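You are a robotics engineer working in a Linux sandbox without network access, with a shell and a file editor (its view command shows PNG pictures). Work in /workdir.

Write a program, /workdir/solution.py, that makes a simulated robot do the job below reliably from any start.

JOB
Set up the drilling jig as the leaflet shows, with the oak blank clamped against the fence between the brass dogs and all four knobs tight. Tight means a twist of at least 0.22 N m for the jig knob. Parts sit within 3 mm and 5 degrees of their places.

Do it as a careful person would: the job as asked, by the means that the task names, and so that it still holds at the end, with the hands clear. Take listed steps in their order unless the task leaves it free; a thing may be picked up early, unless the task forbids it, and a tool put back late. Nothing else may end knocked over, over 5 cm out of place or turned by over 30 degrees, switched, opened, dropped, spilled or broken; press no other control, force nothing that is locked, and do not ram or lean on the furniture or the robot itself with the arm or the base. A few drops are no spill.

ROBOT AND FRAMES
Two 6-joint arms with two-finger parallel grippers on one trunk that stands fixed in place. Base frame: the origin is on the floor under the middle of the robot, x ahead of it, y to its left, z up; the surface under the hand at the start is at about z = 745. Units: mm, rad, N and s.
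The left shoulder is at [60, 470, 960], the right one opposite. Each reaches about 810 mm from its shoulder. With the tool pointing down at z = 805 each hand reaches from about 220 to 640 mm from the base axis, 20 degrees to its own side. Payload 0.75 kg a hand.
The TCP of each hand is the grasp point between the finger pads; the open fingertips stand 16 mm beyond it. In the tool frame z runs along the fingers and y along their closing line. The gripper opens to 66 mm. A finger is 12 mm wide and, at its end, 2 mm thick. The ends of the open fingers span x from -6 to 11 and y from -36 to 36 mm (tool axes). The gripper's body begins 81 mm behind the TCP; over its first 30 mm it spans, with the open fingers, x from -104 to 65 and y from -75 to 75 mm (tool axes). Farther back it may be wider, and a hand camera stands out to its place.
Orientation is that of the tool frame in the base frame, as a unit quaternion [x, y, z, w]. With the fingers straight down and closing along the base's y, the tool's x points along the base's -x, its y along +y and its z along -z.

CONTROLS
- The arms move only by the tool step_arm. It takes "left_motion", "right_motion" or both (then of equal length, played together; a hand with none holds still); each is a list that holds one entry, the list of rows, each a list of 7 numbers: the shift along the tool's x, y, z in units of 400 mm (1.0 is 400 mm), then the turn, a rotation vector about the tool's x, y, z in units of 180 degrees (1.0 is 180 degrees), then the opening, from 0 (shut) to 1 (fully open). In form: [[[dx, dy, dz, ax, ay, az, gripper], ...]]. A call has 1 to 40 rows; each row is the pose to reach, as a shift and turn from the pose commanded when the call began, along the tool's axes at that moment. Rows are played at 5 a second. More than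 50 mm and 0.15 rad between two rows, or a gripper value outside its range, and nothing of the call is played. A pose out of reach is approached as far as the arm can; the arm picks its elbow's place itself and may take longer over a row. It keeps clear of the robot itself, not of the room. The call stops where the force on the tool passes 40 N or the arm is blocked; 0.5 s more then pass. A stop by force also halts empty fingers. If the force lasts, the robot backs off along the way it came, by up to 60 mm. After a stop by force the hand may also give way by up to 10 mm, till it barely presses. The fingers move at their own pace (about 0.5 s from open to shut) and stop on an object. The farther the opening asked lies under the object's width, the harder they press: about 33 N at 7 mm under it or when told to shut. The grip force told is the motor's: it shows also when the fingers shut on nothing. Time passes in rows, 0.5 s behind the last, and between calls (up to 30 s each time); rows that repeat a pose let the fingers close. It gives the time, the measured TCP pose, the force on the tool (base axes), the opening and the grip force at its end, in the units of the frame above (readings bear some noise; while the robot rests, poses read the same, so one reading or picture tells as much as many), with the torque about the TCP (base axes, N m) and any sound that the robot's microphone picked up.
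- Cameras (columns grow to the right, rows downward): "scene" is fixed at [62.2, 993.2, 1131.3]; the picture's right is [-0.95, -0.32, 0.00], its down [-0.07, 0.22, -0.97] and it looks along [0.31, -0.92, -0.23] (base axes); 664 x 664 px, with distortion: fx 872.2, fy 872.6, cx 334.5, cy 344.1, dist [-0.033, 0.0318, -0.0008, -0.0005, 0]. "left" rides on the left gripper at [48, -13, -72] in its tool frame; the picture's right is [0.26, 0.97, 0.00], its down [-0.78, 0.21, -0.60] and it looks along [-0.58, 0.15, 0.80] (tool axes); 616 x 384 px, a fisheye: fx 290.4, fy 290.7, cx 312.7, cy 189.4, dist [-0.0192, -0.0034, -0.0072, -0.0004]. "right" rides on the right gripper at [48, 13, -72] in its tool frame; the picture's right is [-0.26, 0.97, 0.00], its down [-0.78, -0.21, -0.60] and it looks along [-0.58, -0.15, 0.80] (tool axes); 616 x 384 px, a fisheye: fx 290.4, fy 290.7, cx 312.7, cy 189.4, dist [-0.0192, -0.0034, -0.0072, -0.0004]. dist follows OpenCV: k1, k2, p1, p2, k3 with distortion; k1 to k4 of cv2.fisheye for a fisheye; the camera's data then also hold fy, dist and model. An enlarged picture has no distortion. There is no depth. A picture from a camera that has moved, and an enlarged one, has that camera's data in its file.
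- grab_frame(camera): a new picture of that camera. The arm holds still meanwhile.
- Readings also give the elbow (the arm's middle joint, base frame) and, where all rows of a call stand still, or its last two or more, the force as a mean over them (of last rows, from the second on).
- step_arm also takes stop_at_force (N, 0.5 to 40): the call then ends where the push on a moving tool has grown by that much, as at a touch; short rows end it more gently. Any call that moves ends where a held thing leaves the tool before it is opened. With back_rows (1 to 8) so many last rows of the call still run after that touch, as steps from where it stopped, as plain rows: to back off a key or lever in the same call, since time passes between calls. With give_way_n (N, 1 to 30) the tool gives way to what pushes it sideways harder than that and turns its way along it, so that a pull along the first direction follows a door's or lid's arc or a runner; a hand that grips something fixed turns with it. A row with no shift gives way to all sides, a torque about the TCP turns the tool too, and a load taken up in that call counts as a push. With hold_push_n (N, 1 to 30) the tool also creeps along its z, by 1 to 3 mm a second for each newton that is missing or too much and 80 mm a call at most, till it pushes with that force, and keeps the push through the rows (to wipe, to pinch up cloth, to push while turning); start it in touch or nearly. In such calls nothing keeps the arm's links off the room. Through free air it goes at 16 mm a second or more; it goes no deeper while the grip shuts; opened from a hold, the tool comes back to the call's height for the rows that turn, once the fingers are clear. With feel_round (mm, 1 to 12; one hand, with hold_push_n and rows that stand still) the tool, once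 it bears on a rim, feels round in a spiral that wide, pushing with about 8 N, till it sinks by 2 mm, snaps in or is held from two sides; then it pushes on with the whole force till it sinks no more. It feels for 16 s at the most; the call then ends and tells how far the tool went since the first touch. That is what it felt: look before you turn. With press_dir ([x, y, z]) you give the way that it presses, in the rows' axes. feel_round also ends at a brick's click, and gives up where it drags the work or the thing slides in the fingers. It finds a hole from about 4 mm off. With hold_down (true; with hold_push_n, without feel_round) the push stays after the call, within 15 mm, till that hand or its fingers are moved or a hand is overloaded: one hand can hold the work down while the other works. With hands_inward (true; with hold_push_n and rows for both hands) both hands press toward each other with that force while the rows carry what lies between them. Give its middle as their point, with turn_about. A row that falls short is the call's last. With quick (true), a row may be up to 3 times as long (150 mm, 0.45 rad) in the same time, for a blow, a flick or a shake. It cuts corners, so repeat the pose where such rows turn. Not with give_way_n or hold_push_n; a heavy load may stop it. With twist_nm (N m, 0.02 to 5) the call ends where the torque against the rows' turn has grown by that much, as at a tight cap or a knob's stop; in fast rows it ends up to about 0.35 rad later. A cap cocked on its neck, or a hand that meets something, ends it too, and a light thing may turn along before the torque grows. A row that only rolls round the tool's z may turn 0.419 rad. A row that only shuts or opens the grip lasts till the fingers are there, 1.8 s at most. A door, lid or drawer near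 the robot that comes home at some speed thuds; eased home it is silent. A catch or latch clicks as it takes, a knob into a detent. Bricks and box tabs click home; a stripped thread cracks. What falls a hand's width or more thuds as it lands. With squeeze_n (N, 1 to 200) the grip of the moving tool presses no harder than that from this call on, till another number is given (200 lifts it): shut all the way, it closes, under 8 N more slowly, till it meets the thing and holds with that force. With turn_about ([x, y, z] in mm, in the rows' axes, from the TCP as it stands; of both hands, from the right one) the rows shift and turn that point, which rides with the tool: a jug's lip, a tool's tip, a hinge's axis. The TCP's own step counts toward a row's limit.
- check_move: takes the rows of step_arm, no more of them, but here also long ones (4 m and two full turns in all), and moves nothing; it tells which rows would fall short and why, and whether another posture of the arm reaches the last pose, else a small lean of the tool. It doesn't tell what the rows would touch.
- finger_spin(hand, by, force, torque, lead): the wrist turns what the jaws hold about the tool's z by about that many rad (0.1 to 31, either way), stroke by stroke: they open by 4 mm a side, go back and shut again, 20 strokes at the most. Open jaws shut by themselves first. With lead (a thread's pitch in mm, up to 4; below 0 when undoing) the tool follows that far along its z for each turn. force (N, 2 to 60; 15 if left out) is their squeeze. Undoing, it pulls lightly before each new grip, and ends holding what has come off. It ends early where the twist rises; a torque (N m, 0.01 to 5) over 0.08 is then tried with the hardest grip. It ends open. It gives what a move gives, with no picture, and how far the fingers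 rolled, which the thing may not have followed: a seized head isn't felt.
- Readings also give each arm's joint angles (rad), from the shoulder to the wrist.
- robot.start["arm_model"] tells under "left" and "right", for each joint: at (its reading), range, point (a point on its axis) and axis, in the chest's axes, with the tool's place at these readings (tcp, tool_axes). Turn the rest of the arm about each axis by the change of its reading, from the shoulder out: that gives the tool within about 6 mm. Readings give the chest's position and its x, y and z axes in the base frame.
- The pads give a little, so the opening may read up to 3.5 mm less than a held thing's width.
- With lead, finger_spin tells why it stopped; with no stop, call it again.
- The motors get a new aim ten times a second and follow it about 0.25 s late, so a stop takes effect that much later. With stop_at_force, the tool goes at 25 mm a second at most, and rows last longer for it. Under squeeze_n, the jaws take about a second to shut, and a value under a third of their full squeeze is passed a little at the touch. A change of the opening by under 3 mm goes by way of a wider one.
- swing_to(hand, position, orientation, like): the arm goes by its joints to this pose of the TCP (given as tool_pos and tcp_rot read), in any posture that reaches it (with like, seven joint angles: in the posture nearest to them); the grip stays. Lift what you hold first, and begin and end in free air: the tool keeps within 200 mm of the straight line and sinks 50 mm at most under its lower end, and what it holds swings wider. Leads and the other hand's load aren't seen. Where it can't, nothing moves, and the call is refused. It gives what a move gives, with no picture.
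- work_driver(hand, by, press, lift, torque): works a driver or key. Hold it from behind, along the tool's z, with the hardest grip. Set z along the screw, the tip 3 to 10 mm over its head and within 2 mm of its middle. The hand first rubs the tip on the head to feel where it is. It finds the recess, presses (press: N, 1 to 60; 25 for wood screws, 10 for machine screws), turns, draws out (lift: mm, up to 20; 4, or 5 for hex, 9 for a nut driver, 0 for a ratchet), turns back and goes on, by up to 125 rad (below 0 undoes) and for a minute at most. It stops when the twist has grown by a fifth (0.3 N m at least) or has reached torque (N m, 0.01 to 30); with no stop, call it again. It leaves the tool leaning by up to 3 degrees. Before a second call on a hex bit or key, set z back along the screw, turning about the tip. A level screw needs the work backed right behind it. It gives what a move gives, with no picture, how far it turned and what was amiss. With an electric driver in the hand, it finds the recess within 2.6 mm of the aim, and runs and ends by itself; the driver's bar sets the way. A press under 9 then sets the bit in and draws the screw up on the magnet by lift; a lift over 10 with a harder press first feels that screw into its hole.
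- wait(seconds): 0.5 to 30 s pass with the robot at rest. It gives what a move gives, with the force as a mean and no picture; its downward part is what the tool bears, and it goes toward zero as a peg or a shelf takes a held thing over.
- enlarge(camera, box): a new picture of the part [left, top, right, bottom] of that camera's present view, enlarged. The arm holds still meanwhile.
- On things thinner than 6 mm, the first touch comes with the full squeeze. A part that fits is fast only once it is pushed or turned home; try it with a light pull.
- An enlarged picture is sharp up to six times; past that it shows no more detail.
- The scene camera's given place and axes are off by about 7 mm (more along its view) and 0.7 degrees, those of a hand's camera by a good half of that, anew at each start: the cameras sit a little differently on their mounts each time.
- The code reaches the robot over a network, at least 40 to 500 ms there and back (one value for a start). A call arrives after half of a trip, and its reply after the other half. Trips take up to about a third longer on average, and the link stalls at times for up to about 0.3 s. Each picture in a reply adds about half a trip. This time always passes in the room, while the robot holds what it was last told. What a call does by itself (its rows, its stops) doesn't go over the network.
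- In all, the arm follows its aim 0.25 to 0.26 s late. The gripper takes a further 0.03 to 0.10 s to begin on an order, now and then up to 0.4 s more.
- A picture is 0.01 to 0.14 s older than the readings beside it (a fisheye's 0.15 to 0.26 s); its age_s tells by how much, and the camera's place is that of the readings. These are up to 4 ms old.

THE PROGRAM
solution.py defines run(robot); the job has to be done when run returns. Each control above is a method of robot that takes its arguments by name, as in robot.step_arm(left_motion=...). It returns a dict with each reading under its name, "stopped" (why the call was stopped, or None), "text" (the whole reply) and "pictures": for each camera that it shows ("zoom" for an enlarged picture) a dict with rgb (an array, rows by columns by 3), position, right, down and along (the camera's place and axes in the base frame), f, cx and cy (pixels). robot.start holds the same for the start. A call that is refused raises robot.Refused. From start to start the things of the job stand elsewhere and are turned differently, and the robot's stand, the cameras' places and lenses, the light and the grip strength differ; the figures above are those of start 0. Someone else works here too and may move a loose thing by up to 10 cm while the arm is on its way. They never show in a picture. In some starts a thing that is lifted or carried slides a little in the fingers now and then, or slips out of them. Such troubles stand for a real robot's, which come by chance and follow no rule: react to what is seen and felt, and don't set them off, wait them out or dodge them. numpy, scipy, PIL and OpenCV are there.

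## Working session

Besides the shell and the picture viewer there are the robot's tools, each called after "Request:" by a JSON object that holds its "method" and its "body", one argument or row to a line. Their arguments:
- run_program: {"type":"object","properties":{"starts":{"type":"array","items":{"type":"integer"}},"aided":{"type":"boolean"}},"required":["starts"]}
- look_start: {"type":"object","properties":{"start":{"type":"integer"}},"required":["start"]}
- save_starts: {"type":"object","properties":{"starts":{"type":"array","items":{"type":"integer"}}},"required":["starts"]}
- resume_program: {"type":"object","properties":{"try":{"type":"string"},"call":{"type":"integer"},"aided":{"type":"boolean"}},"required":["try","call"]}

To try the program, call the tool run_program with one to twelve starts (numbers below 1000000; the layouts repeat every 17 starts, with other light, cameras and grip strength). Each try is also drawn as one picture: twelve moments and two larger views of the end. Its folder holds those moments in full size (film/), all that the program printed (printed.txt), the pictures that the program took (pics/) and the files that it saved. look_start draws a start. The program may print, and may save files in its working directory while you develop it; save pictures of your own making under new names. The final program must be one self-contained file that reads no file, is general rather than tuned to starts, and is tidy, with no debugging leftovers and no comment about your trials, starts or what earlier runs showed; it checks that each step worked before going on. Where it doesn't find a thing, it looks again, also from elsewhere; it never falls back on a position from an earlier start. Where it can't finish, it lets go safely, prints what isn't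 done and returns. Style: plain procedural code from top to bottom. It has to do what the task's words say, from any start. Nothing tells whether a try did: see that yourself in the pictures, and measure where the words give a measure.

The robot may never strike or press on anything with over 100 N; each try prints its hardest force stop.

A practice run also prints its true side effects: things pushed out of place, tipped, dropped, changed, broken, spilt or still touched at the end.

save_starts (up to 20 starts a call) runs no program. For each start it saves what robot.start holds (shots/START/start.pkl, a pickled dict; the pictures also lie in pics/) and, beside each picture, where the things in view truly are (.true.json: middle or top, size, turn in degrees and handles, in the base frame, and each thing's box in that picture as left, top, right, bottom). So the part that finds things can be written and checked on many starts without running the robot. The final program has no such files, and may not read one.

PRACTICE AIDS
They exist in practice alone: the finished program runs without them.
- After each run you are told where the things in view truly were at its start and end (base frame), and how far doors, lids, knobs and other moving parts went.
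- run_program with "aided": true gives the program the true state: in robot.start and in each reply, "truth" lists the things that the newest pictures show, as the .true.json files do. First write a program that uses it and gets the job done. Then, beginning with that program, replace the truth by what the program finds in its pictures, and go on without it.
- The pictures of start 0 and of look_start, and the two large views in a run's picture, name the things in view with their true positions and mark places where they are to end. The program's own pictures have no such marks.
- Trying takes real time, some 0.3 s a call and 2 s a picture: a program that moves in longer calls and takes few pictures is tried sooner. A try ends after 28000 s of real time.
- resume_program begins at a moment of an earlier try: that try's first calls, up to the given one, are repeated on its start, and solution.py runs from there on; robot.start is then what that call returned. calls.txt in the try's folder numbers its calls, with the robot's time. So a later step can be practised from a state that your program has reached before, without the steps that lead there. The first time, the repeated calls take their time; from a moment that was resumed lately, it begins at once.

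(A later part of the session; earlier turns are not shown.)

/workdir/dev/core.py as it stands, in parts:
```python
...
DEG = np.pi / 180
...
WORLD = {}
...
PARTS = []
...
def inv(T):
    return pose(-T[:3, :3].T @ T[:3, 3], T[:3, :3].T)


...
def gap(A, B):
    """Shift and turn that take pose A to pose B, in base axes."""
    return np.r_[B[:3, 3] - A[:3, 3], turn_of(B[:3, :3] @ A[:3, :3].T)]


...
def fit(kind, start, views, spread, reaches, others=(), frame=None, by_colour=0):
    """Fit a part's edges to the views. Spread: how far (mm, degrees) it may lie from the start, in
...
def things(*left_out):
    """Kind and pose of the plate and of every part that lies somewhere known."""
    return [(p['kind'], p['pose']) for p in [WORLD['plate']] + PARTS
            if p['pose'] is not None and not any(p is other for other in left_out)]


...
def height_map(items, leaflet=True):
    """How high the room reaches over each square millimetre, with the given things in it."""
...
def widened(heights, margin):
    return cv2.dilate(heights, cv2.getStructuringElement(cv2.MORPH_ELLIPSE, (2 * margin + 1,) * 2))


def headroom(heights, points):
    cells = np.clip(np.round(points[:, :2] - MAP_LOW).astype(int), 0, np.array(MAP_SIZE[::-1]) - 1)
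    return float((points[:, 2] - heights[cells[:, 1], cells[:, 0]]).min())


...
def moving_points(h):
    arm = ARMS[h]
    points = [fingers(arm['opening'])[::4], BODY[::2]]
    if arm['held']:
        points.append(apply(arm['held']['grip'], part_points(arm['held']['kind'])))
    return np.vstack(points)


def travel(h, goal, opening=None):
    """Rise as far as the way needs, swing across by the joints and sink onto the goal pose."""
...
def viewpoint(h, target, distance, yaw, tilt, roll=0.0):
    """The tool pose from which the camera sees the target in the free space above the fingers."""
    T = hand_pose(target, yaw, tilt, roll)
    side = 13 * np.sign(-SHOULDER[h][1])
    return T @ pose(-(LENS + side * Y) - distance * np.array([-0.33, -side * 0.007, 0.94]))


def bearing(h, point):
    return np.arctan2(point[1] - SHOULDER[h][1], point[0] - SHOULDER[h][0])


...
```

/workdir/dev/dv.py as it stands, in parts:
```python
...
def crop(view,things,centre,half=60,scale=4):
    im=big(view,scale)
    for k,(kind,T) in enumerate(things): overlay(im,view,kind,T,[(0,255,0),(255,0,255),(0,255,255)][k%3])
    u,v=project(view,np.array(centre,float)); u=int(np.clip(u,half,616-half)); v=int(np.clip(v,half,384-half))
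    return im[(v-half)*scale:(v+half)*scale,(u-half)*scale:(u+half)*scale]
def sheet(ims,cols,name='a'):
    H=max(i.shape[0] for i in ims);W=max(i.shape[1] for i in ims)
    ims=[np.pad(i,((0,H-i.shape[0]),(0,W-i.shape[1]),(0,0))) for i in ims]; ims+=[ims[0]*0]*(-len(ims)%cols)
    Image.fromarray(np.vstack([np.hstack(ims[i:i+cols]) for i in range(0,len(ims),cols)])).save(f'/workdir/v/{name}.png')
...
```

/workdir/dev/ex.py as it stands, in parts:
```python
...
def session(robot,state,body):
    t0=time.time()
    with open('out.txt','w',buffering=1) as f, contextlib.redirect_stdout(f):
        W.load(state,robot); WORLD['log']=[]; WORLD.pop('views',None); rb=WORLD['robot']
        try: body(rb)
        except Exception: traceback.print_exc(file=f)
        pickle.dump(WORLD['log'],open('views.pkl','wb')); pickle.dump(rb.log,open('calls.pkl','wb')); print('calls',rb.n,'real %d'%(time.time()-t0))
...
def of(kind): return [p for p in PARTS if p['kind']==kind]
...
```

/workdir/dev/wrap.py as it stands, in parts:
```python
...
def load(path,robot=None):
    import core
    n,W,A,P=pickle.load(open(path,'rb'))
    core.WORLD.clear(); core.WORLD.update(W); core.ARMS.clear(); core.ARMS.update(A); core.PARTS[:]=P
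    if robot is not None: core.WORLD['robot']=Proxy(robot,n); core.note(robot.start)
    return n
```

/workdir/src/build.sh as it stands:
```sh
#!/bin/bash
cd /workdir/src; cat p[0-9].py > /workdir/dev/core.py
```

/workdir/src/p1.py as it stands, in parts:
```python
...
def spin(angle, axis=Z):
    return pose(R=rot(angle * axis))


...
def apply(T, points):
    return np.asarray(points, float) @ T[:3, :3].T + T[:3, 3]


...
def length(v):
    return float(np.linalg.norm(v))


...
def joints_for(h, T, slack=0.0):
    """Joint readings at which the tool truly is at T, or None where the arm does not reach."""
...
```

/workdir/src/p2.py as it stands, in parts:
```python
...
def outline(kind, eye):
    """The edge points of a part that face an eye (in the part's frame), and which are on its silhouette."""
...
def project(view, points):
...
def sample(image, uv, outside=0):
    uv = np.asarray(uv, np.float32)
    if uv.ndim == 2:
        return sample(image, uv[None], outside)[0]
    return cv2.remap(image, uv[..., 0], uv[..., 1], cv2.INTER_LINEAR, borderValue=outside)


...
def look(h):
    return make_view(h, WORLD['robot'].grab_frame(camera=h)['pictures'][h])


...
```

```bash
cd /workdir; cat src/p5.py dev/ex.py dev/wrap.py dev/dv.py dev/t14.py dev/t10.py; ls runs/013_start0 runs/012_start0 shots/0 shots/0/pics start0/pics pics v; du -sh runs/*
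```

```text
# ---------------------------------------------------------------- choosing grasps

# width between the pads; heights of the fingertips and of the pads' contact in the part's frame;
# places along the part
HOLDS = {
    'insert': dict(width=50, depths=[(10, 14)], along=[0]),
    'fence': dict(width=28, depths=[(12, 24), (20, 28)], along=[0, 15, 30]),
    'blank': dict(width=50, depths=[(4, 11)], along=[0, 15, 30]),
    'arm': dict(width=24, depths=[(2.5, 8)], along=[-12, -30, 10, 30]),
    'dog': dict(width=19, depths=[(23, 31)], along=[0]),
    'post': dict(width=16, depths=[(21, 28)], along=[0]),
    'washer': dict(width=24, depths=[(-2.5, 1)], along=[0]),
    'knob': dict(width=36, depths=[(8, 16)], along=[0]),
}
TILTS = (0, 8, 15, 22, 30, 37, 45, -10, -20, -30, -45)
MARGINS = (2, 4, 8)


def grasp_at(along, yaw, tilt, tip, contact):
    """The tool's pose in a part's frame, with the lowest corner of the fingertips at the height tip."""
    corner = 5.2 * abs(np.sin(tilt))
    back = max((contact - tip - corner) / np.cos(tilt), 1.5)
    height = tip + corner + back * np.cos(tilt)
    return hand_pose([along, 0, height], yaw, tilt) @ pose([-2.6, 0, back - 16])


def grasps(kind):
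    """Ways to hold a part, as (cost, tool pose in the part's frame)."""
    hold, period, options = HOLDS[kind], SHAPES[kind]['period'], []
    for k, (tip, contact) in enumerate(hold['depths']):
        for n, along in enumerate(hold['along']):
            for yaw in (0, np.pi) if period > 4 else (0,):
                for tilt in TILTS:
                    G = grasp_at(along if kind == 'arm' else -along * np.sign(tilt), yaw, tilt * DEG, tip, contact)
                    body = apply(G, BODY)
                    x, y, half_x, half_y, _, top = SHAPES[kind]['solids'][-1]
                    over = (np.abs(body[:, 0]) < half_x + 8) & (np.abs(body[:, 1]) < (half_y or half_x) + 8)
                    if (tilt or not along or kind == 'arm') and not np.any(over & (body[:, 2] < top + 7)):
                        options.append((0.8 * k + (0.4 if kind == 'arm' else 1.0) * n + (abs(tilt) / 18) ** 1.5 + (tilt < 0) * 0.3, G))
    return options


def variants(kind, T):
    """The poses that look the same as T."""
    period = SHAPES[kind]['period']
    if not period:
        level = np.cross(T[:3, 2], Z)
        if length(level) > 0.3:
            T = T @ spin(np.arctan2(-level @ T[:3, 0], level @ T[:3, 1]))
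        period = np.pi / 12
    return [T @ spin(k * period) for k in range(round(2 * np.pi / period))]


def clearance_maps(items):
    heights = height_map(items)
    return [widened(heights, margin) for margin in MARGINS]


def crowding(maps, T, opening):
    """A cost for how near the hand at T comes to its surroundings; infinite where it does not fit."""
    room = headroom(maps[-1], apply(T, BODY))
    tips = apply(T, fingers(opening))
    if room < 4:
        return np.inf
    for cost, heights in zip((0, 0.7, 2.5), maps[::-1]):
        if headroom(heights, tips) > 0.8:
            return cost + max(0, 14 - room) / 8
    return np.inf


def strain(h, T):
    """A cost for the arm's posture at T; infinite where it does not reach with some play."""
    q = joints_for(h, T, 0.03) if T[2, 2] < -0.55 and abs(T[2, 1]) < 0.6 else None
    if q is None or joints_for(h, shifted(T, 45 * Z)) is None:
        return np.inf
    return 3 * max(0, 0.85 - q[2]) + 4 * abs(T[2, 1]) + 0.15 * abs(q[5]) + 2 * max(0, abs(q[5]) - 2.7) + 0.3 * abs(q[3])


def best_variant(h, kind, T, G, maps, opening):
    """The cheapest of a part's look-alike poses for holding it by the grasp G, as (cost, pose)."""
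    best = (np.inf, None)
    for cost, V in sorted(((strain(h, V @ G), V) for V in variants(kind, T)), key=lambda option: option[0]):
        if cost >= best[0]:
            break
        cost += crowding(maps, V @ G, opening)
        if cost < best[0]:
            best = (cost, V)
    return best


def plan_move(part, goal, hands=('right', 'left'), holds=None, maps=None):
    """The cheapest way to carry a part to a pose with one grasp, or None."""
    kind, best = part['kind'], None
    maps = maps or clearance_maps(things(part))
    width = HOLDS[kind]['width']
    for cost, G in sorted(holds or grasps(kind), key=lambda option: option[0]):
        for h in hands:
            if best and cost >= best['cost']:
                return best
            pick_cost, source = best_variant(h, kind, part['pose'], G, maps, width + 10)
            if source is not None:
                place_cost, target = best_variant(h, kind, goal, G, maps, width + 5)
                if target is not None and (not best or cost + pick_cost + place_cost < best['cost']):
                    best = dict(cost=cost + pick_cost + place_cost, part=part, hand=h, grasp=G, source=source, target=target)
    return best


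# ---------------------------------------------------------------- handling

def move_to(h, T, pace, **options):
    """Move along a straight line to a pose near by."""
    start = true_pose(h)
    d = gap(start, T)
    count = int(length(d[:3]) / 15) + 1
    poses = [pose(start[:3, 3] + d[:3] * s, rot(d[3:] * s) @ start[:3, :3]) for s in np.arange(1, count + 1) / count]
    targets = [q for q in (joints_near(h, P) for P in poses) if q is not None]
    return bool(targets) and not drive(h, targets, pace, **options)['stopped']


def settle(h, T, point, within, tries):
    """Bring a point of the tool over its place. The wrist, which sticks least, does the last of it."""
    for _ in range(tries):
        now = true_pose(h)
        miss = apply(T, point) - apply(now, point)
        if abs(miss[2]) > 1.5 or length(miss[:2]) > 2.5 or length(gap(now, T)[3:]) > 0.025:
            move_to(h, T, 2.0)
        elif length(miss[:2]) > within:
            tool, J = chain(h, ARMS[h]['q'], True)
            slope = np.vstack([J[:3, 3:] + np.cross(J[3:, 3:].T, tool[:3, :3] @ point).T, J[3:, 3:]])
            weight = np.array([1, 1, 0, 15, 15, 60])
            step = np.linalg.lstsq(slope * weight[:, None], np.r_[miss, gap(now, T)[3:]] * weight, rcond=None)[0]
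            drive(h, [ARMS[h]['q'] + np.r_[0, 0, 0, step]], 1.0)
        else:
            break
    return apply(T, point) - apply(true_pose(h), point)


def set_fingers(h, opening, rows=4):
    arm = ARMS[h]
    send(h, [arm['q'] + arm['lag'][:, 0]] * rows, float(np.clip(opening, 0, FULL_OPENING)))
    return arm['width']


def holding(h):
    arm = ARMS[h]
    return -4.5 < arm['width'] - HOLDS[arm['held']['kind']]['width'] < 3


def pick(plan):
    """Look at the part once more from close by, grasp it and lift it clear."""
    part, h, G = plan['part'], plan['hand'], plan['grasp']
    kind, arm = part['kind'], ARMS[h]
    width = HOLDS[kind]['width']
    if not travel(h, shifted(plan['source'] @ G, 48 * Z), FULL_OPENING):
        return False
    view = look(h)
    found = fit(kind, plan['source'], [view], (4, 4, 0.4, 0.5, 0.5, 4 if SHAPES[kind]['period'] else 0.01), (10, 7, 4, 3, 2, 2), things(part), by_colour=2)
    WORLD['log'].append(('pick', view, kind, found))
    print('pick', kind, h, gap(plan['source'], found['pose'])[:3], 'match %.2f seen %.2f' % (found['match'], found['seen']))
    part['pose'] = found['pose']
    T = part['pose'] @ G
    move_to(h, shifted(T, 22 * Z), 13.0, opening=min(width + 10, FULL_OPENING))
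    move_to(h, shifted(T, 4 * Z), 6.0)
    move_to(h, T, 2.0)
    miss = settle(h, T, 10 * Z, 1.0, 3)
    set_fingers(h, 0, 5)
    part['grip'] = inv(true_pose(h)) @ part['pose']
    part['grip'][1, 3] -= apply(part['grip'], G[:3, 3])[1]
    arm['held'], part['pose'] = part, None
    print('  miss', miss, 'width', arm['width'], 'vs plan', gap(inv(G), part['grip']) * [1, 1, 1, 57, 57, 57])
    move_to(h, shifted(true_pose(h), 30 * Z), 10.0, free=False)
    return holding(h)


def measure_grip(h, view):
    """Correct where the held part sits in the fingers from a picture of it."""
    part = ARMS[h]['held']
    kind, start = part['kind'], view['tool'] @ part['grip']
    found = fit(kind, start, [view], (2, 0.7, 1.5, 1.5, 3, 1.5), (8, 6, 4, 3, 2, 2), frame=view['tool'])
    WORLD['log'].append(('grip', view, kind, found))
    grip = inv(view['tool']) @ found['pose']
    print('  grip', gap(part['grip'], grip) * [1, 1, 1, 57, 57, 57], 'match %.2f seen %.2f' % (found['match'], found['seen']), np.sqrt(np.diag(found['covariance'])) * [1, 1, 1, 57, 57, 57])
    part['grip'] = grip
    return found


def measure_plate(views):
    """The plate's pose as these views show it."""
    plate = WORLD['plate']
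    others = things(plate) + [(arm['held']['kind'], true_pose(h) @ arm['held']['grip']) for h, arm in ARMS.items() if arm['held']]
    found = fit('plate', plate['pose'], views, (3, 3, 0.5, 0.15, 0.15, 1), (8, 5, 3, 2, 2), others)
    WORLD['log'].append(('plate', views[0], 'plate', found))
    print('  plate', gap(plate['pose'], found['pose']) * [1, 1, 1, 57, 57, 57], 'match %.2f good %d' % (found['match'], found['good']), np.sqrt(np.diag(found['covariance']))[:3])
    return found['pose']
import io, contextlib, time, pickle, traceback
from core import *
import core, wrap as W
np.set_printoptions(suppress=True,linewidth=220,precision=1)
def session(robot,state,body):
    t0=time.time()
    with open('out.txt','w',buffering=1) as f, contextlib.redirect_stdout(f):
        W.load(state,robot); WORLD['log']=[]; WORLD.pop('views',None); rb=WORLD['robot']
        try: body(rb)
        except Exception: traceback.print_exc(file=f)
        pickle.dump(WORLD['log'],open('views.pkl','wb')); pickle.dump(rb.log,open('calls.pkl','wb')); print('calls',rb.n,'real %d'%(time.time()-t0))
def keep(name):
    L=WORLD.pop('log'); W.save(name); WORLD['log']=L; print('saved',name,WORLD['robot'].n)
def of(kind): return [p for p in PARTS if p['kind']==kind]
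def extra(r): return ' | '.join(l for l in r['text'].split('\n') if not l.startswith(('left','right','chest','time')))
def still(h,n,**kw):
    return note(WORLD['robot'].step_arm(**{h+'_motion':[[[0,0,0,0,0,0,ARMS[h]['opening']/66]]*n]},**kw))
def hover(plan,rel,depth):
    h=plan['hand']; part=plan['part']; rel=inv(WORLD['plate']['pose'])@plan['target']
    travel(h,shifted(plan['target']@inv(part['grip']),(depth+28)*Z)); v=look(h); measure_grip(h,v)
    return measure_plate([v])@rel
def where(h,seat): return gap(seat,true_pose(h)@ARMS[h]['held']['grip'])*[1,1,1,57.3,57.3,57.3]
import pickle, time, numpy as np
class Proxy:
    "counts calls and keeps a log for development"
    def __init__(s,robot,n=0): s.r=robot; s.start=robot.start; s.Refused=robot.Refused; s.n=n; s.log=[]; s.truth=None
    def __getattr__(s,name):
        f=getattr(s.r,name)
        def g(**kw):
            import core
            t=time.time(); r=f(**kw); s.n+=1
            if r.get('truth'): s.truth=r['truth']
            s.log.append(dict(before={h:a['command'].copy() for h,a in core.ARMS.items()},kw=kw,n=s.n,name=name,dt=time.time()-t,rows=len((kw.get('left_motion') or kw.get('right_motion') or [[]])[0]),r={k:v for k,v in r.items() if k not in('pictures',)}))
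            if r.get('stopped'): print('#',s.n,'STOPPED',r['stopped'])
            return r
        return g
def save(name):
    import core
    rb=core.WORLD.pop('robot'); pickle.dump((rb.n,core.WORLD,core.ARMS,core.PARTS),open(name+'.pkl','wb')); core.WORLD['robot']=rb
def load(path,robot=None):
    import core
    n,W,A,P=pickle.load(open(path,'rb'))
    core.WORLD.clear(); core.WORLD.update(W); core.ARMS.clear(); core.ARMS.update(A); core.PARTS[:]=P
    if robot is not None: core.WORLD['robot']=Proxy(robot,n); core.note(robot.start)
    return n
import pickle,json,glob,numpy as np,cv2,time
from PIL import Image
import core; from core import *
np.set_printoptions(suppress=True,linewidth=200,precision=2)
def truth(st):
    seen={}
    for f in glob.glob(f'/workdir/shots/{st%17}/pics/*.true.json'):
        d=json.load(open(f)); L=d if isinstance(d,list) else d.get('things',d)
        for t in L: seen[(t['name'],tuple(t['centre']))]=t
    return list(seen.values())
def big(view,scale=2): return cv2.resize(view['rgb'],None,fx=scale,fy=scale,interpolation=cv2.INTER_CUBIC)
def dots(im,view,P,col=(0,255,0)):
    scale=im.shape[1]/616
    for u,v in (project(view,P)+.5)*scale-.5:
        if abs(u)<9000 and abs(v)<9000: cv2.circle(im,(int(round(u)),int(round(v))),1 if scale>2.5 else 0,col,-1)
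    return im
def overlay(im,view,kind,T,col=(0,255,0)):
    rows,_=outline(kind,apply(inv(T),view['camera'][:3,3])); return dots(im,view,apply(T,rows[:,:3]),col)
def crop(view,things,centre,half=60,scale=4):
    im=big(view,scale)
    for k,(kind,T) in enumerate(things): overlay(im,view,kind,T,[(0,255,0),(255,0,255),(0,255,255)][k%3])
    u,v=project(view,np.array(centre,float)); u=int(np.clip(u,half,616-half)); v=int(np.clip(v,half,384-half))
    return im[(v-half)*scale:(v+half)*scale,(u-half)*scale:(u+half)*scale]
def sheet(ims,cols,name='a'):
    H=max(i.shape[0] for i in ims);W=max(i.shape[1] for i in ims)
    ims=[np.pad(i,((0,H-i.shape[0]),(0,W-i.shape[1]),(0,0))) for i in ims]; ims+=[ims[0]*0]*(-len(ims)%cols)
    Image.fromarray(np.vstack([np.hstack(ims[i:i+cols]) for i in range(0,len(ims),cols)])).save(f'/workdir/v/{name}.png')
class Fake:
    def __init__(s,start): s.start=start
KIND={'square insert':'insert','cherry fence':'fence','oak blank':'blank','brass dog':'dog','blue heel post':'post','red clamp arm':'arm','wide washer':'washer','jig knob':'knob'}
def tparts(st):
    "truth carried into my frame by way of the plate"
    L=truth(st); pl=[x for x in L if 'plate' in x['name']][0]
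    M=WORLD['plate']['pose']@inv(pose([*pl['centre'][:2],756],rot((pl['yaw']+90)*DEG*Z)))
    return [(KIND[t['name']],apply(M,t['centre']),t) for t in L if t['name'] in KIND]
from dv import *
import wrap as W,sys
for st in [int(a) for a in sys.argv[1:]] or (0,3,4,6,7,8,10,11,12,14,15,16):
    W.load(f'sv{st}.pkl'); V=WORLD['views']; t0=time.time()
    for v in V: v['open']=past_fingers(v)
    for h in ARMS: learn_tint(h,[v for v in V if v['hand']==h])
    c=WORLD['plate']['pose'][:2,3]; WORLD['mat']=np.array([c+[-220,-400],c+[110,400]])
    S=V[-8:]; measure_mat(S); low,high=WORLD['mat']+[[-90],[90]]; TP=tparts(st); o=[]
    for kind,n in STOCK.items():
        F=search(kind,S,low,high,things(),n)
        if len(F)<n: o.append(f'MISSING {kind} {n-len(F)}')
        for f in F:
            PARTS.append(dict(kind=kind,pose=f['pose'],f=f)); m=middle_of(kind,f['pose'])
            d=min([c_ - m for k,c_,t in TP if k==kind],key=length,default=np.zeros(3)); tilt=np.degrees(np.arccos(min(1,f['pose'][2,2])))
            if f["score"]<.62 or (length(d)>2.5 and not(kind=='knob' and length(d)>40)) or tilt>3: o.append('%s s%.2f d%.0f t%.0f'%(kind,f['score'],length(d),tilt))
    add_strips(); print(st,np.round(WORLD['mat']-c).ravel(),'%.0fs'%(time.time()-t0),'; '.join(o))
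    WORLD['robot']=type('R',(),{'n':55})(); W.save(f'det{st}')
from dv import *
import wrap as W,sys
for st in (0,3,4,6,7,8,10,11,12,14,15,16):
    W.load(f'../runs/012_start{st}/survey.pkl'); V=WORLD['views']
    for a in ARMS.values(): a['sightings']=[]
    G=[];M=[]
    for v in V[:17]:
        f=fit('plate',WORLD['plate']['pose'],[v],(15,15,15,3,3,3),(6,4,3,2,2)); G.append(f['glare']); M.append(f['match'])
        if f['match']>.5: add_sighting(v,f)
    t=time.time(); m=solve_errors(); t=time.time()-t
    pl=[x for x in truth(st) if 'plate' in x['name']][0]
    print(st,np.round(WORLD['plate']['pose'][:2,3]-pl['centre'][:2],1),'glare %.2f %.2f'%(np.median(G[:9]),np.median(G[9:])),'match %.2f'%min(M),np.round(m).astype(int),'%.2f'%t)
    for v in V: aim_view(v)
    WORLD['robot']=type('R',(),{'n':55})(); W.save(f'sv{st}')
pics:

runs/012_start0:
calls.txt
film.png
out.txt
printed.txt
solution.py
survey.pkl

runs/013_start0:
calls.pkl
calls.txt
dog.pkl
film.png
out.txt
printed.txt
solution.py
views.pkl

shots/0:
pics
start.pkl

shots/0/pics:
000_left.json
000_left.png
000_left.true.json
000_right.json
000_right.png
000_right.true.json
000_scene.json
000_scene.png
000_scene.true.json

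start0/pics:
000_left.json
000_left.png
000_right.json
000_right.png
000_scene.json
000_scene.png

v:
a.png
b.png
m0.png
m1.png
m2.png
2.5M	runs/002_start0
1.1M	runs/003_start0
26M	runs/004_start0
26M	runs/004_start13
26M	runs/004_start5
3.8M	runs/005_start0
3.9M	runs/005_start1
3.9M	runs/005_start2
948K	runs/005_start3
864K	runs/005_start4
880K	runs/005_start5
1020K	runs/006_start0
1.2M	runs/006_start1
972K	runs/006_start2
18M	runs/007_start0
884K	runs/008_start0
26M	runs/009_start0
1.2M	runs/010_start0
1.4M	runs/011_start0
24M	runs/012_start0
24M	runs/012_start10
24M	runs/012_start11
24M	runs/012_start12
24M	runs/012_start14
24M	runs/012_start15
24M	runs/012_start16
24M	runs/012_start3
24M	runs/012_start4
24M	runs/012_start6
24M	runs/012_start7
24M	runs/012_start8
8.2M	runs/013_start0
```

View /workdir/start0/pics/000_scene.png

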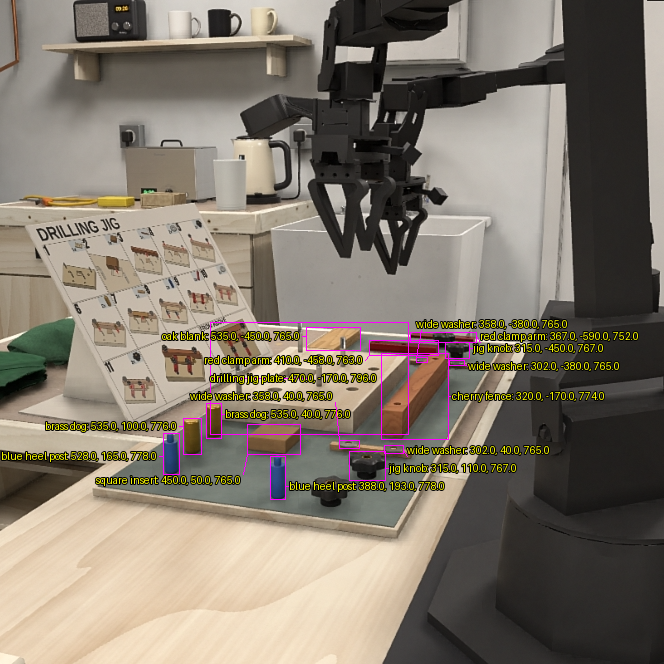

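View /workdir/start0/pics/000_right.png

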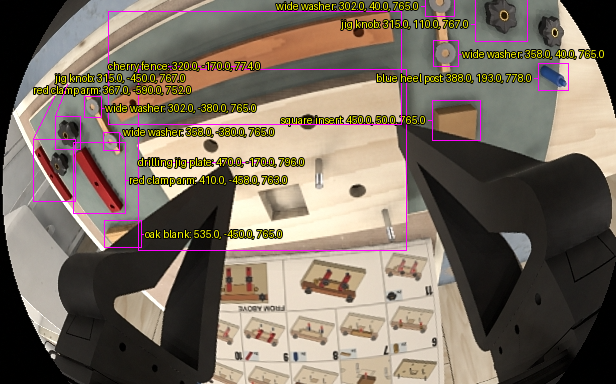

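```bash
cd /workdir; cat runs/013_start0/out.txt; tail -5 runs/013_start0/calls.txt | cut -c1-300; cat runs/013_start0/printed.txt | head -20; nproc; free -g
```

```text
timing [-0.1 -0.2 -0.3  0.9 -0.1  0.1] [ 0.  -0.3 -0.3  1.1 -0.1  0.2] [-0.  -0.  -0.2  0.9  0.1 -0.1]
timing [ 0.   0.2  0.  -0.   0.5 -0.6] [-0.1 -0.   0.  -0.1  0.4 -0.4] [-0.4 -0.   0.2 -0.   0.7 -1.3]
timing [-0.5  0.8 -0.2 -1.2 -0.   1.5] [-0.1  1.  -0.2 -0.8 -0.7  0.1] [-0.1  1.   0.  -0.8 -0.5  0.3]
plan 0.09397530555725098 3.309372256057978 left 36.99999999999999 -44.49150846637069
pick dog left [ 2.  -2.5  0.1] match 0.78 seen 0.91
  miss [0.6 0.1 0.8] width 17.8 vs plan [-0.8 -0.1 -0.5  0.   0.9 -0.1]
True
  grip [ 2.2  0.3 -2.9 -0.1  2.1  0.1] match 0.95 seen 0.69 [0.3 0.1 0.2 0.4 0.5 1.5]
  plate [ 0.4 -1.  -0.  -0.  -0.   0.1] match 0.98 good 214 [0.1 0.1 0.1]
saved dog 82
at [-0.1  0.8 20.9  0.2  0.3  0.1]
  after [ 5.2 -5.8 17.  -2.4 -1.9 -0.2] [-2.4, 3.4, 7.4] 18.5s the left tool went since the first touch: [0.0, -0.1, -3.8]
  up [-0.1  1.1 20.  -0.2  0.   0.2]
  grip [-1.3  0.2  0.6  0.2  0.2 -0.2] match 0.69 seen 0.59 [0.5 0.2 0.3 0.6 2.4 1.5]
  plate [-0.8 -0.3  0.4  0.   0.3  0.2] match 0.92 good 157 [0.1 0.1 0.1]
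at [ 2.  -0.8 22.6 -0.1  0.1 -0.1]
# 97 STOPPED stopped in row 5 (left hand): it sank and bears again, or is held from two sides; the commanded pose is now the measured one
  after [ 4.7 -3.1 -1.  -1.4 -1.1 -0.1] [-1.1, 1.6, 3.3] 7.0s the left tool went since the first touch: [-0.1, 0.2, -5.2] | stopped in row 5 (left hand): it sank and bears again, or is held from two sides; the commanded pose is now the measured one
  up [ 0.8 -1.7 23.8 -0.7 -0.5 -0.2]
  grip [-0.2 -0.3 -1.8  0.1  0.8 -0.1] match 0.75 seen 0.59 [0.5 0.1 0.6 0.6 1.1 1.5]
  plate [-2.9  1.3 -1.1 -0.   0.3  1. ] match 0.93 good 197 [0.1 0.1 0.1]
at [ 0.8 -2.1 23.3 -0.2  0.1  0.3]
  after [ 3.2 -6.3 18.5 -1.9 -1.1  1.4] [-5.4, 9.9, 9.5] 18.3s the left tool went since the first touch: [-0.5, -0.3, -1.3]
  up [-8.  -4.4 22.4  0.3  1.2  0.5]
  grip [-0.9 -0.1 -1.6 -0.1 -0.6  0.1] match 0.77 seen 0.57 [0.3 0.2 0.4 0.7 1.  1.5]
  plate [-1.2  0.7  0.1 -0.1 -0.   0.9] match 0.87 good 142 [0.1 0.1 0.1]
at [-0.9  2.7 20.4  0.1 -0.2  0.2]
# 115 STOPPED stopped in row 5 (left hand): it sank and bears again, or is held from two sides; the commanded pose is now the measured one
  after [ 2.7 -1.8  1.2 -2.5 -2.5  0.1] [-1.0, 0.8, 3.0] 6.4s the left tool went since the first touch: [-0.3, 0.6, -17.1] | stopped in row 5 (left hand): it sank and bears again, or is held from two sides; the commanded pose is now the measured one
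  up [ 0.5  0.5 26.5 -1.7 -1.9  0.4]
  grip [ 0.8 -0.1 -2.8 -0.2  0.5  0.1] match 0.90 seen 0.57 [0.2 0.1 0.1 0.6 0.5 1.5]
  plate [-3.2  1.4  0.2 -0.3  0.3  1.7] match 0.79 good 158 [0.1 0.1 0.1]
calls 118 real 249
114 239.7 s step_arm
115 246.1 s step_arm
116 248.2 s step_arm
117 249.2 s swing_to
118 249.4 s grab_frame
2
               total        used        free      shared  buff/cache   available
Mem:               3           0           3           0           0           3
Swap:              0           0           0
```

```bash
cd /workdir/dev; cat > t16.py <<'E'
from dv import *
L=pickle.load(open('../runs/013_start0/views.pkl','rb'))
ims=[]
for tag,v,kind,f in L:
    if tag in('pick','grip'): ims.append(crop(v,[(kind,f['pose'])],apply(f['pose'],[0,0,20]),70,3))
sheet(ims,3)
E
python t16.py; ls ../runs/004_start0 ../runs/007_start0 ../runs/009_start0 ../runs/002_start0 ../runs/003_start0 | head -50
```

```text
../runs/002_start0:
calls.txt
film.png
pics
printed.txt
solution.py

../runs/003_start0:
calls.txt
film.png
printed.txt
solution.py

../runs/004_start0:
calls.txt
film.png
log.pkl
printed.txt
solution.py

../runs/007_start0:
calls.txt
film.png
log.pkl
printed.txt
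solution.py

../runs/009_start0:
calls.pkl
calls.txt
film.png
out.txt
printed.txt
solution.py
survey.pkl
```

View /workdir/v/a.png

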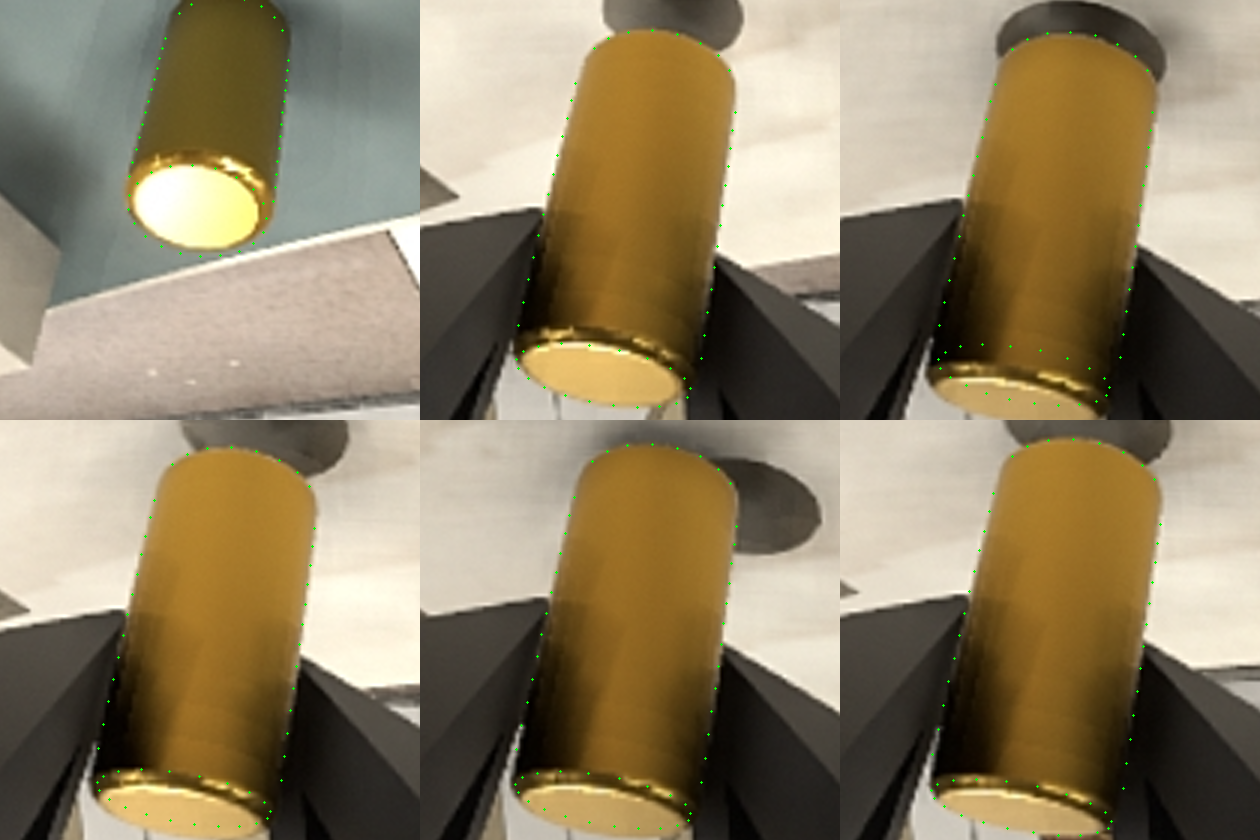

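```bash
cd /workdir; cat > solution.py <<'E'
import sys; sys.path.insert(0,'/workdir/dev')
from ex import *
def zoom(rb,h,T,pts,name,half):
    travel(h,T); v=look(h)
    for n,p in zip(name,pts):
        u,w=project(v,np.array(p,float)); b=[int(max(u-half,0)),int(max(w-half,0)),int(min(u+half,616)),int(min(w+half,384))]
        z=rb.enlarge(camera=h,box=b)['pictures']['zoom']; WORLD['log'].append((n,v,z,p)); print(n,b,z['rgb'].shape,{k:x for k,x in z.items() if k!='rgb'})
def near(h,p,d,tilts,yaws=(0,)):
    heights, points = widened(height_map(things()), 8), moving_points(h)
    for t in tilts:
        for y in yaws:
            for dd in (d,d+20,d+40,d+70):
                T=viewpoint(h,np.array(p,float),dd,bearing(h,p)+y*DEG,t*DEG)
                if joints_for(h,T,.03) is not None and headroom(heights,apply(T,points))>14: return T
def body(rb):
    P=WORLD['plate']['pose']; R=[p for p in PARTS if p['pose'][1,3]<-250]
    k=[p for p in R if p['kind']=='knob'][0]; w=[p for p in R if p['kind']=='washer'][0]; a=[p for p in R if p['kind']=='arm']; a=min(a,key=lambda p:abs(p['pose'][1,3]+450))
    f=of('fence')[0]; po=min(of('post'),key=lambda p:p['pose'][0,3])
    for h,name,p,tilts,half in (('right','knob_top',apply(k['pose'],15*Z),(25,15),60),('right','knob_side',apply(k['pose'],12*Z),(-40,-30,-20),60),
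        ('right','washer_side',apply(w['pose'],1*Z),(-35,-25),45),('right','washer_top',apply(w['pose'],1*Z),(20,10),45),
        ('right','arm',apply(a['pose'],[-24,0,14]),(15,5),80),('right','fence',apply(min([f['pose'],f['pose']@spin(np.pi)],key=lambda T:T[1,0]),[120,0,36]),(15,5),50),
        ('right','stud',apply(P,[-22,-55,60]),(-35,-25),55),('left','post',apply(po['pose'],24*Z),(-35,-25),55)):
        T=near(h,p,135,tilts,(0,30,-30,150,-150))
        if T is None: print('no view',name); continue
        zoom(rb,h,T,[p],[name],half)
def run(robot): session(robot,'/workdir/dev/det0.pkl',body)
E
src/build.sh
```

```text
(no output)
```

Request:
{"method": "resume_program", "body": {
  "try": "012_start0",
  "call": 55
}}

```text
start 0: the program ran to its end; ended at 151 s after 25 calls; force stops 0; side effects: none; picture: runs/014_start0/film.png
truly, at the start (base frame, mm): drilling jig plate middle [470.0, -170.0, 796.0], turned -90.0 degrees; square insert middle [450.0, 50.0, 765.0], turned -90.0 degrees; cherry fence middle [320.0, -170.0, 774.0], turned -90.0 degrees; oak blank middle [535.0, -450.0, 765.0], turned -90.0 degrees; brass dog middle [535.0, 40.0, 776.0], turned -90.0 degrees; blue heel post middle [388.0, 193.0, 778.0], turned 73.0 degrees; red clamp arm middle [410.0, -458.0, 763.0], turned 90.0 degrees; brass dog middle [535.0, 100.0, 776.0], turned -90.0 degrees; blue heel post middle [528.0, 165.0, 778.0], turned 71.0 degrees; red clamp arm middle [367.0, -590.0, 752.0], turned -90.0 degrees; wide washer middle [358.0, 40.0, 765.0], turned -90.0 degrees; wide washer middle [358.0, -380.0, 765.0], turned -90.0 degrees; wide washer middle [302.0, 40.0, 765.0], turned -90.0 degrees; wide washer middle [302.0, -380.0,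 765.0], turned -90.0 degrees; jig knob middle [315.0, 110.0, 767.0], turned -90.0 degrees; jig knob middle [315.0, -450.0, 767.0], turned -90.0 degrees
truly, at the end (base frame, mm): drilling jig plate middle [470.0, -170.0, 796.0], turned -90.0 degrees; square insert middle [450.0, 50.0, 765.0], turned -90.0 degrees; cherry fence middle [320.0, -170.0, 774.0], turned -90.0 degrees; oak blank middle [535.0, -450.0, 765.0], turned -90.0 degrees; brass dog middle [535.0, 40.0, 776.0], turned -90.0 degrees; blue heel post middle [388.0, 193.0, 778.0], turned 73.0 degrees; red clamp arm middle [410.0, -458.0, 763.0], turned 90.0 degrees; brass dog middle [535.0, 100.0, 776.0], turned -90.0 degrees; blue heel post middle [528.0, 165.0, 778.0], turned 71.0 degrees; red clamp arm middle [367.0, -590.0, 752.0], turned -90.0 degrees; wide washer middle [358.0, 40.0, 765.0], turned -90.0 degrees; wide washer middle [358.0, -380.0, 765.0], turned -90.0 degrees; wide washer middle [302.0, 40.0, 765.0], turned -90.0 degrees; wide washer middle [302.0, -380.0, 765.0], turned -90.0 degrees; jig knob middle [315.0, 110.0, 767.0], turned -90.0 degrees; jig knob middle [315.0, -450.0, 767.0], turned -90.0 degrees
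```

```bash
cd /workdir/dev; cat ../runs/014_start0/out.txt | cut -c1-420 | head -4; cat > t17.py <<'E'
from dv import *
L=pickle.load(open('../runs/014_start0/views.pkl','rb'))
sheet([cv2.resize(z['rgb'],(400,400),interpolation=cv2.INTER_AREA) for n,v,z,p in L],4)
print([(n,z['rgb'].shape) for n,v,z,p in L])
E
python t17.py
```

```text
knob_top [251, 45, 371, 165] (616, 616, 3) {'position': array([ 194.8, -445.3,  897.6]), 'right': array([0.2, 1. , 0.1]), 'down': array([ 0.5, -0.2,  0.8]), 'along': array([ 0.9, -0.1, -0.5]), 'f': 1305.7, 'cx': 316.7, 'cy': 725.4, 'age_s': 0.207}
knob_side [255, 52, 375, 172] (616, 616, 3) {'position': array([ 366.2, -439. ,  896.2]), 'right': array([ 0.2,  1. , -0.1]), 'down': array([ 1. , -0.2, -0.1]), 'along': array([-0.1, -0.1, -1. ]), 'f': 1327.9, 'cx': 295.8, 'cy': 695.7, 'age_s': 0.207}
washer_side [264, 67, 354, 157] (616, 616, 3) {'position': array([ 340.8, -354.8,  911.7]), 'right': array([-0.1,  1. , -0.1]), 'down': array([ 1. ,  0.1, -0. ]), 'along': array([ 0. , -0.1, -1. ]), 'f': 1797.7, 'cx': 333.0, 'cy': 817.0, 'age_s': 0.207}
washer_top [262, 61, 352, 151] (616, 616, 3) {'position': array([ 220.8, -399.1,  872.9]), 'right': array([-0. ,  1. ,  0.1]), 'down': array([ 0.6, -0.1,  0.8]), 'along': array([ 0.8,  0.1, -0.6]), 'f': 1771.2, 'cx': 346.7, 'cy': 851.2, 'age_s': 0.209}
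[('knob_top', (616, 616, 3)), ('knob_side', (616, 616, 3)), ('washer_side', (616, 616, 3)), ('washer_top', (616, 616, 3)), ('arm', (616, 616, 3)), ('fence', (616, 616, 3)), ('stud', (616, 616, 3)), ('post', (616, 616, 3))]
```

View /workdir/v/a.png

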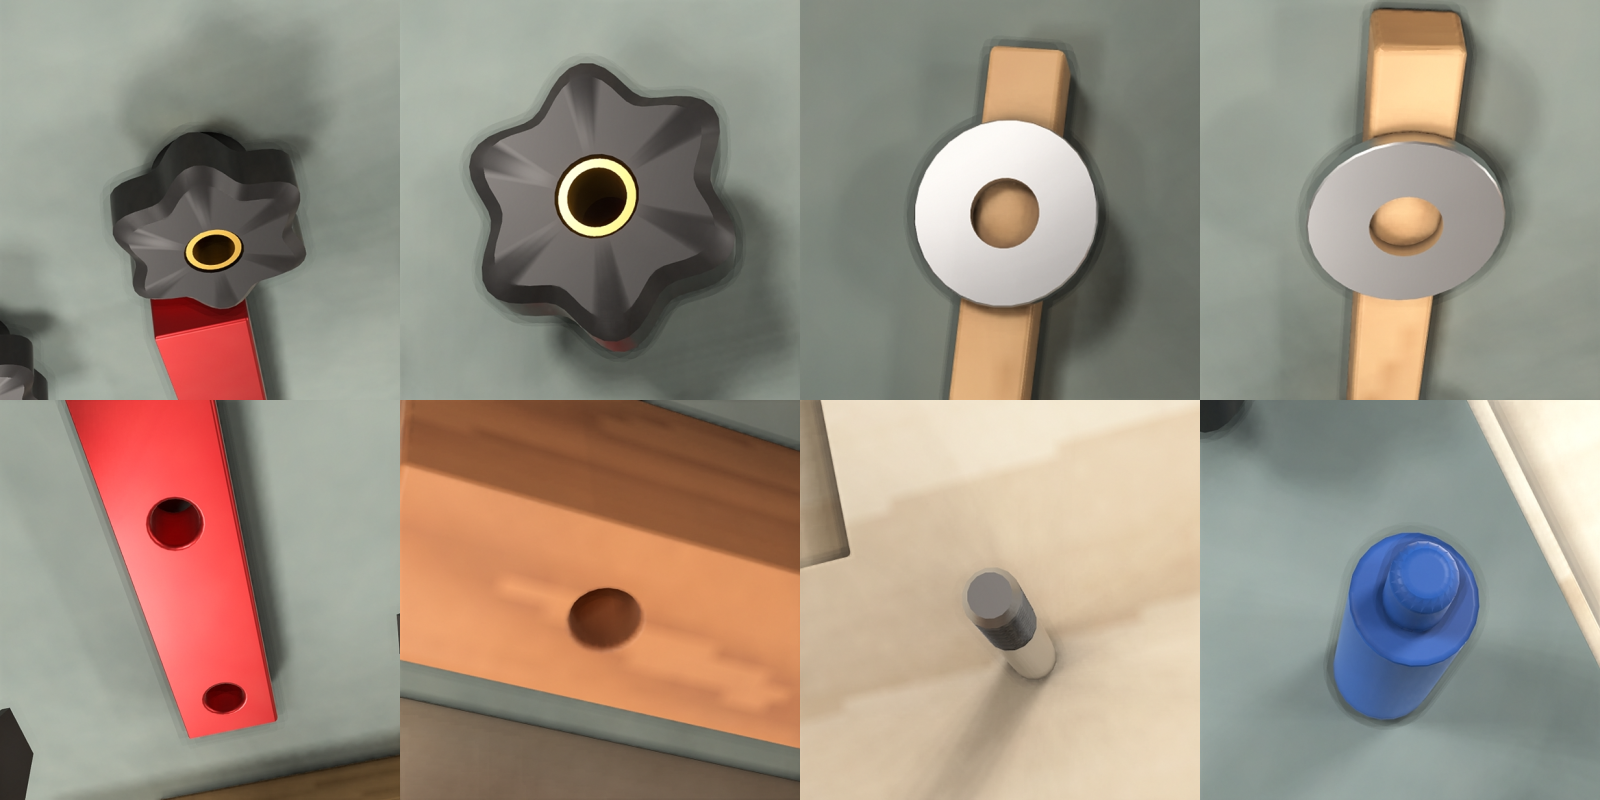

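```bash
cd /workdir/dev; cat > t17.py <<'E'
from dv import *
import wrap as W
W.load('det0.pkl')
L=pickle.load(open('../runs/014_start0/views.pkl','rb'))
ims=[]
def zp(v,z,P):
    Q=apply(inv(v['camera']),P); return np.stack([Q[...,0]/Q[...,2]*z['f']+z['cx'],Q[...,1]/Q[...,2]*z['f']+z['cy']],-1)
for n,v,z,p in L:
    kind={'knob':'knob','wash':'washer','arm':'arm','fenc':'fence','stud':'plate','post':'post'}[n[:4]]
    part=WORLD['plate'] if kind=='plate' else min([q for q in PARTS if q['kind']==kind],key=lambda q:length(q['pose'][:3,3]-p))
    f=fit(kind,part['pose'],[v],(4,4,.3,.3,.3,6),(8,5,3,2,2))
    T=f['pose']; print(n,'%.2f'%f['match'],gap(part['pose'],T)[:3],'glare %.2f'%f['glare'])
    im=z['rgb'].copy(); rows,_=outline(kind,apply(inv(T),v['camera'][:3,3]))
    for u,w in zp(v,z,apply(T,rows[:,:3])):
        if abs(u)<2000 and abs(w)<2000: cv2.circle(im,(int(round(u)),int(round(w))),1,(0,255,0),-1)
    ims.append(im[58:558,58:558])
    if n=='knob_side':
        A=np.arange(0,360,1.)*DEG; r=np.arange(12,24,.05); g=z['rgb'].astype(np.float32).mean(2)
        P=np.stack([r[None]*np.cos(A)[:,None],r[None]*np.sin(A)[:,None],0*r[None]*A[:,None]+21],-1)
        prof=sample(g,zp(v,z,apply(T,P))); d=prof[:,4:]-prof[:,:-4]; e=r[2:-2][d.argmax(1)]
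        B=np.c_[np.ones(360),np.cos(A),np.sin(A),np.cos(6*A),np.sin(6*A),np.cos(12*A),np.sin(12*A),np.cos(18*A)]
        c=np.linalg.lstsq(B,e,rcond=None)[0]; print(c,np.std(e-B@c),e.min(),e.max())
    if n in('washer_side','arm','fence'):
        cs={'washer_side':[(0,2)],'arm':[(0,14),(-48,14)],'fence':[(120,36),(-120,36)]}[n]
        for x,zz in cs:
          for lo,hi in ((3.5,6),(10.5,13.5))[:1+(n[0]=='w')]:
            A=np.arange(0,360,4.)*DEG; r=np.arange(lo,hi,.02); g=z['rgb'].astype(np.float32)
            P=np.stack([x+r[None]*np.cos(A)[:,None],r[None]*np.sin(A)[:,None],0*r[None]*A[:,None]+zz],-1)
            prof=sample(g,zp(v,z,apply(T,P))); d=np.linalg.norm(prof[:,8:]-prof[:,:-8],axis=2); e=r[4:-4][d.argmax(1)]
            B=np.c_[np.ones(len(A)),np.cos(A),np.sin(A)]; c=np.linalg.lstsq(B,e,rcond=None)[0]; print('  ring',x,c,np.std(e-B@c).round(2))
sheet([ims[i] for i in (0,1,3,4,6,7)],3)
E
python t17.py
```

```text
knob_top 0.62 [0.11 0.77 0.09] glare 0.30
knob_side 0.58 [0.31 0.59 0.13] glare 0.05
[19.13  1.17 -0.53  1.62  1.07  0.06 -0.07 -0.06] 0.8655434478259453 15.900000000000055 23.650000000000166
washer_side 0.96 [-0.08 -0.17 -0.07] glare -0.32
  ring 0 [4.46 0.37 0.41] 0.02
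  ring 0 [11.81  0.41  0.46] 0.08
washer_top 0.89 [ 0.76 -0.27 -0.08] glare -0.26
arm 0.92 [ 0.35 -0.08  0.05] glare -0.73
  ring 0 [ 5.39 -0.33 -0.2 ] 0.16
  ring -48 [ 5.23 -0.28 -0.52] 0.25
fence 0.95 [0.06 0.09 0.02] glare -0.12
  ring 120 [3.58 0.   0.  ] 0.0
  ring -120 [ 4.86  0.22 -0.17] 0.11
stud 0.97 [-0.3  -0.38 -0.26] glare -0.06
post 0.82 [ 0.33 -0.75 -0.01] glare -0.03
```

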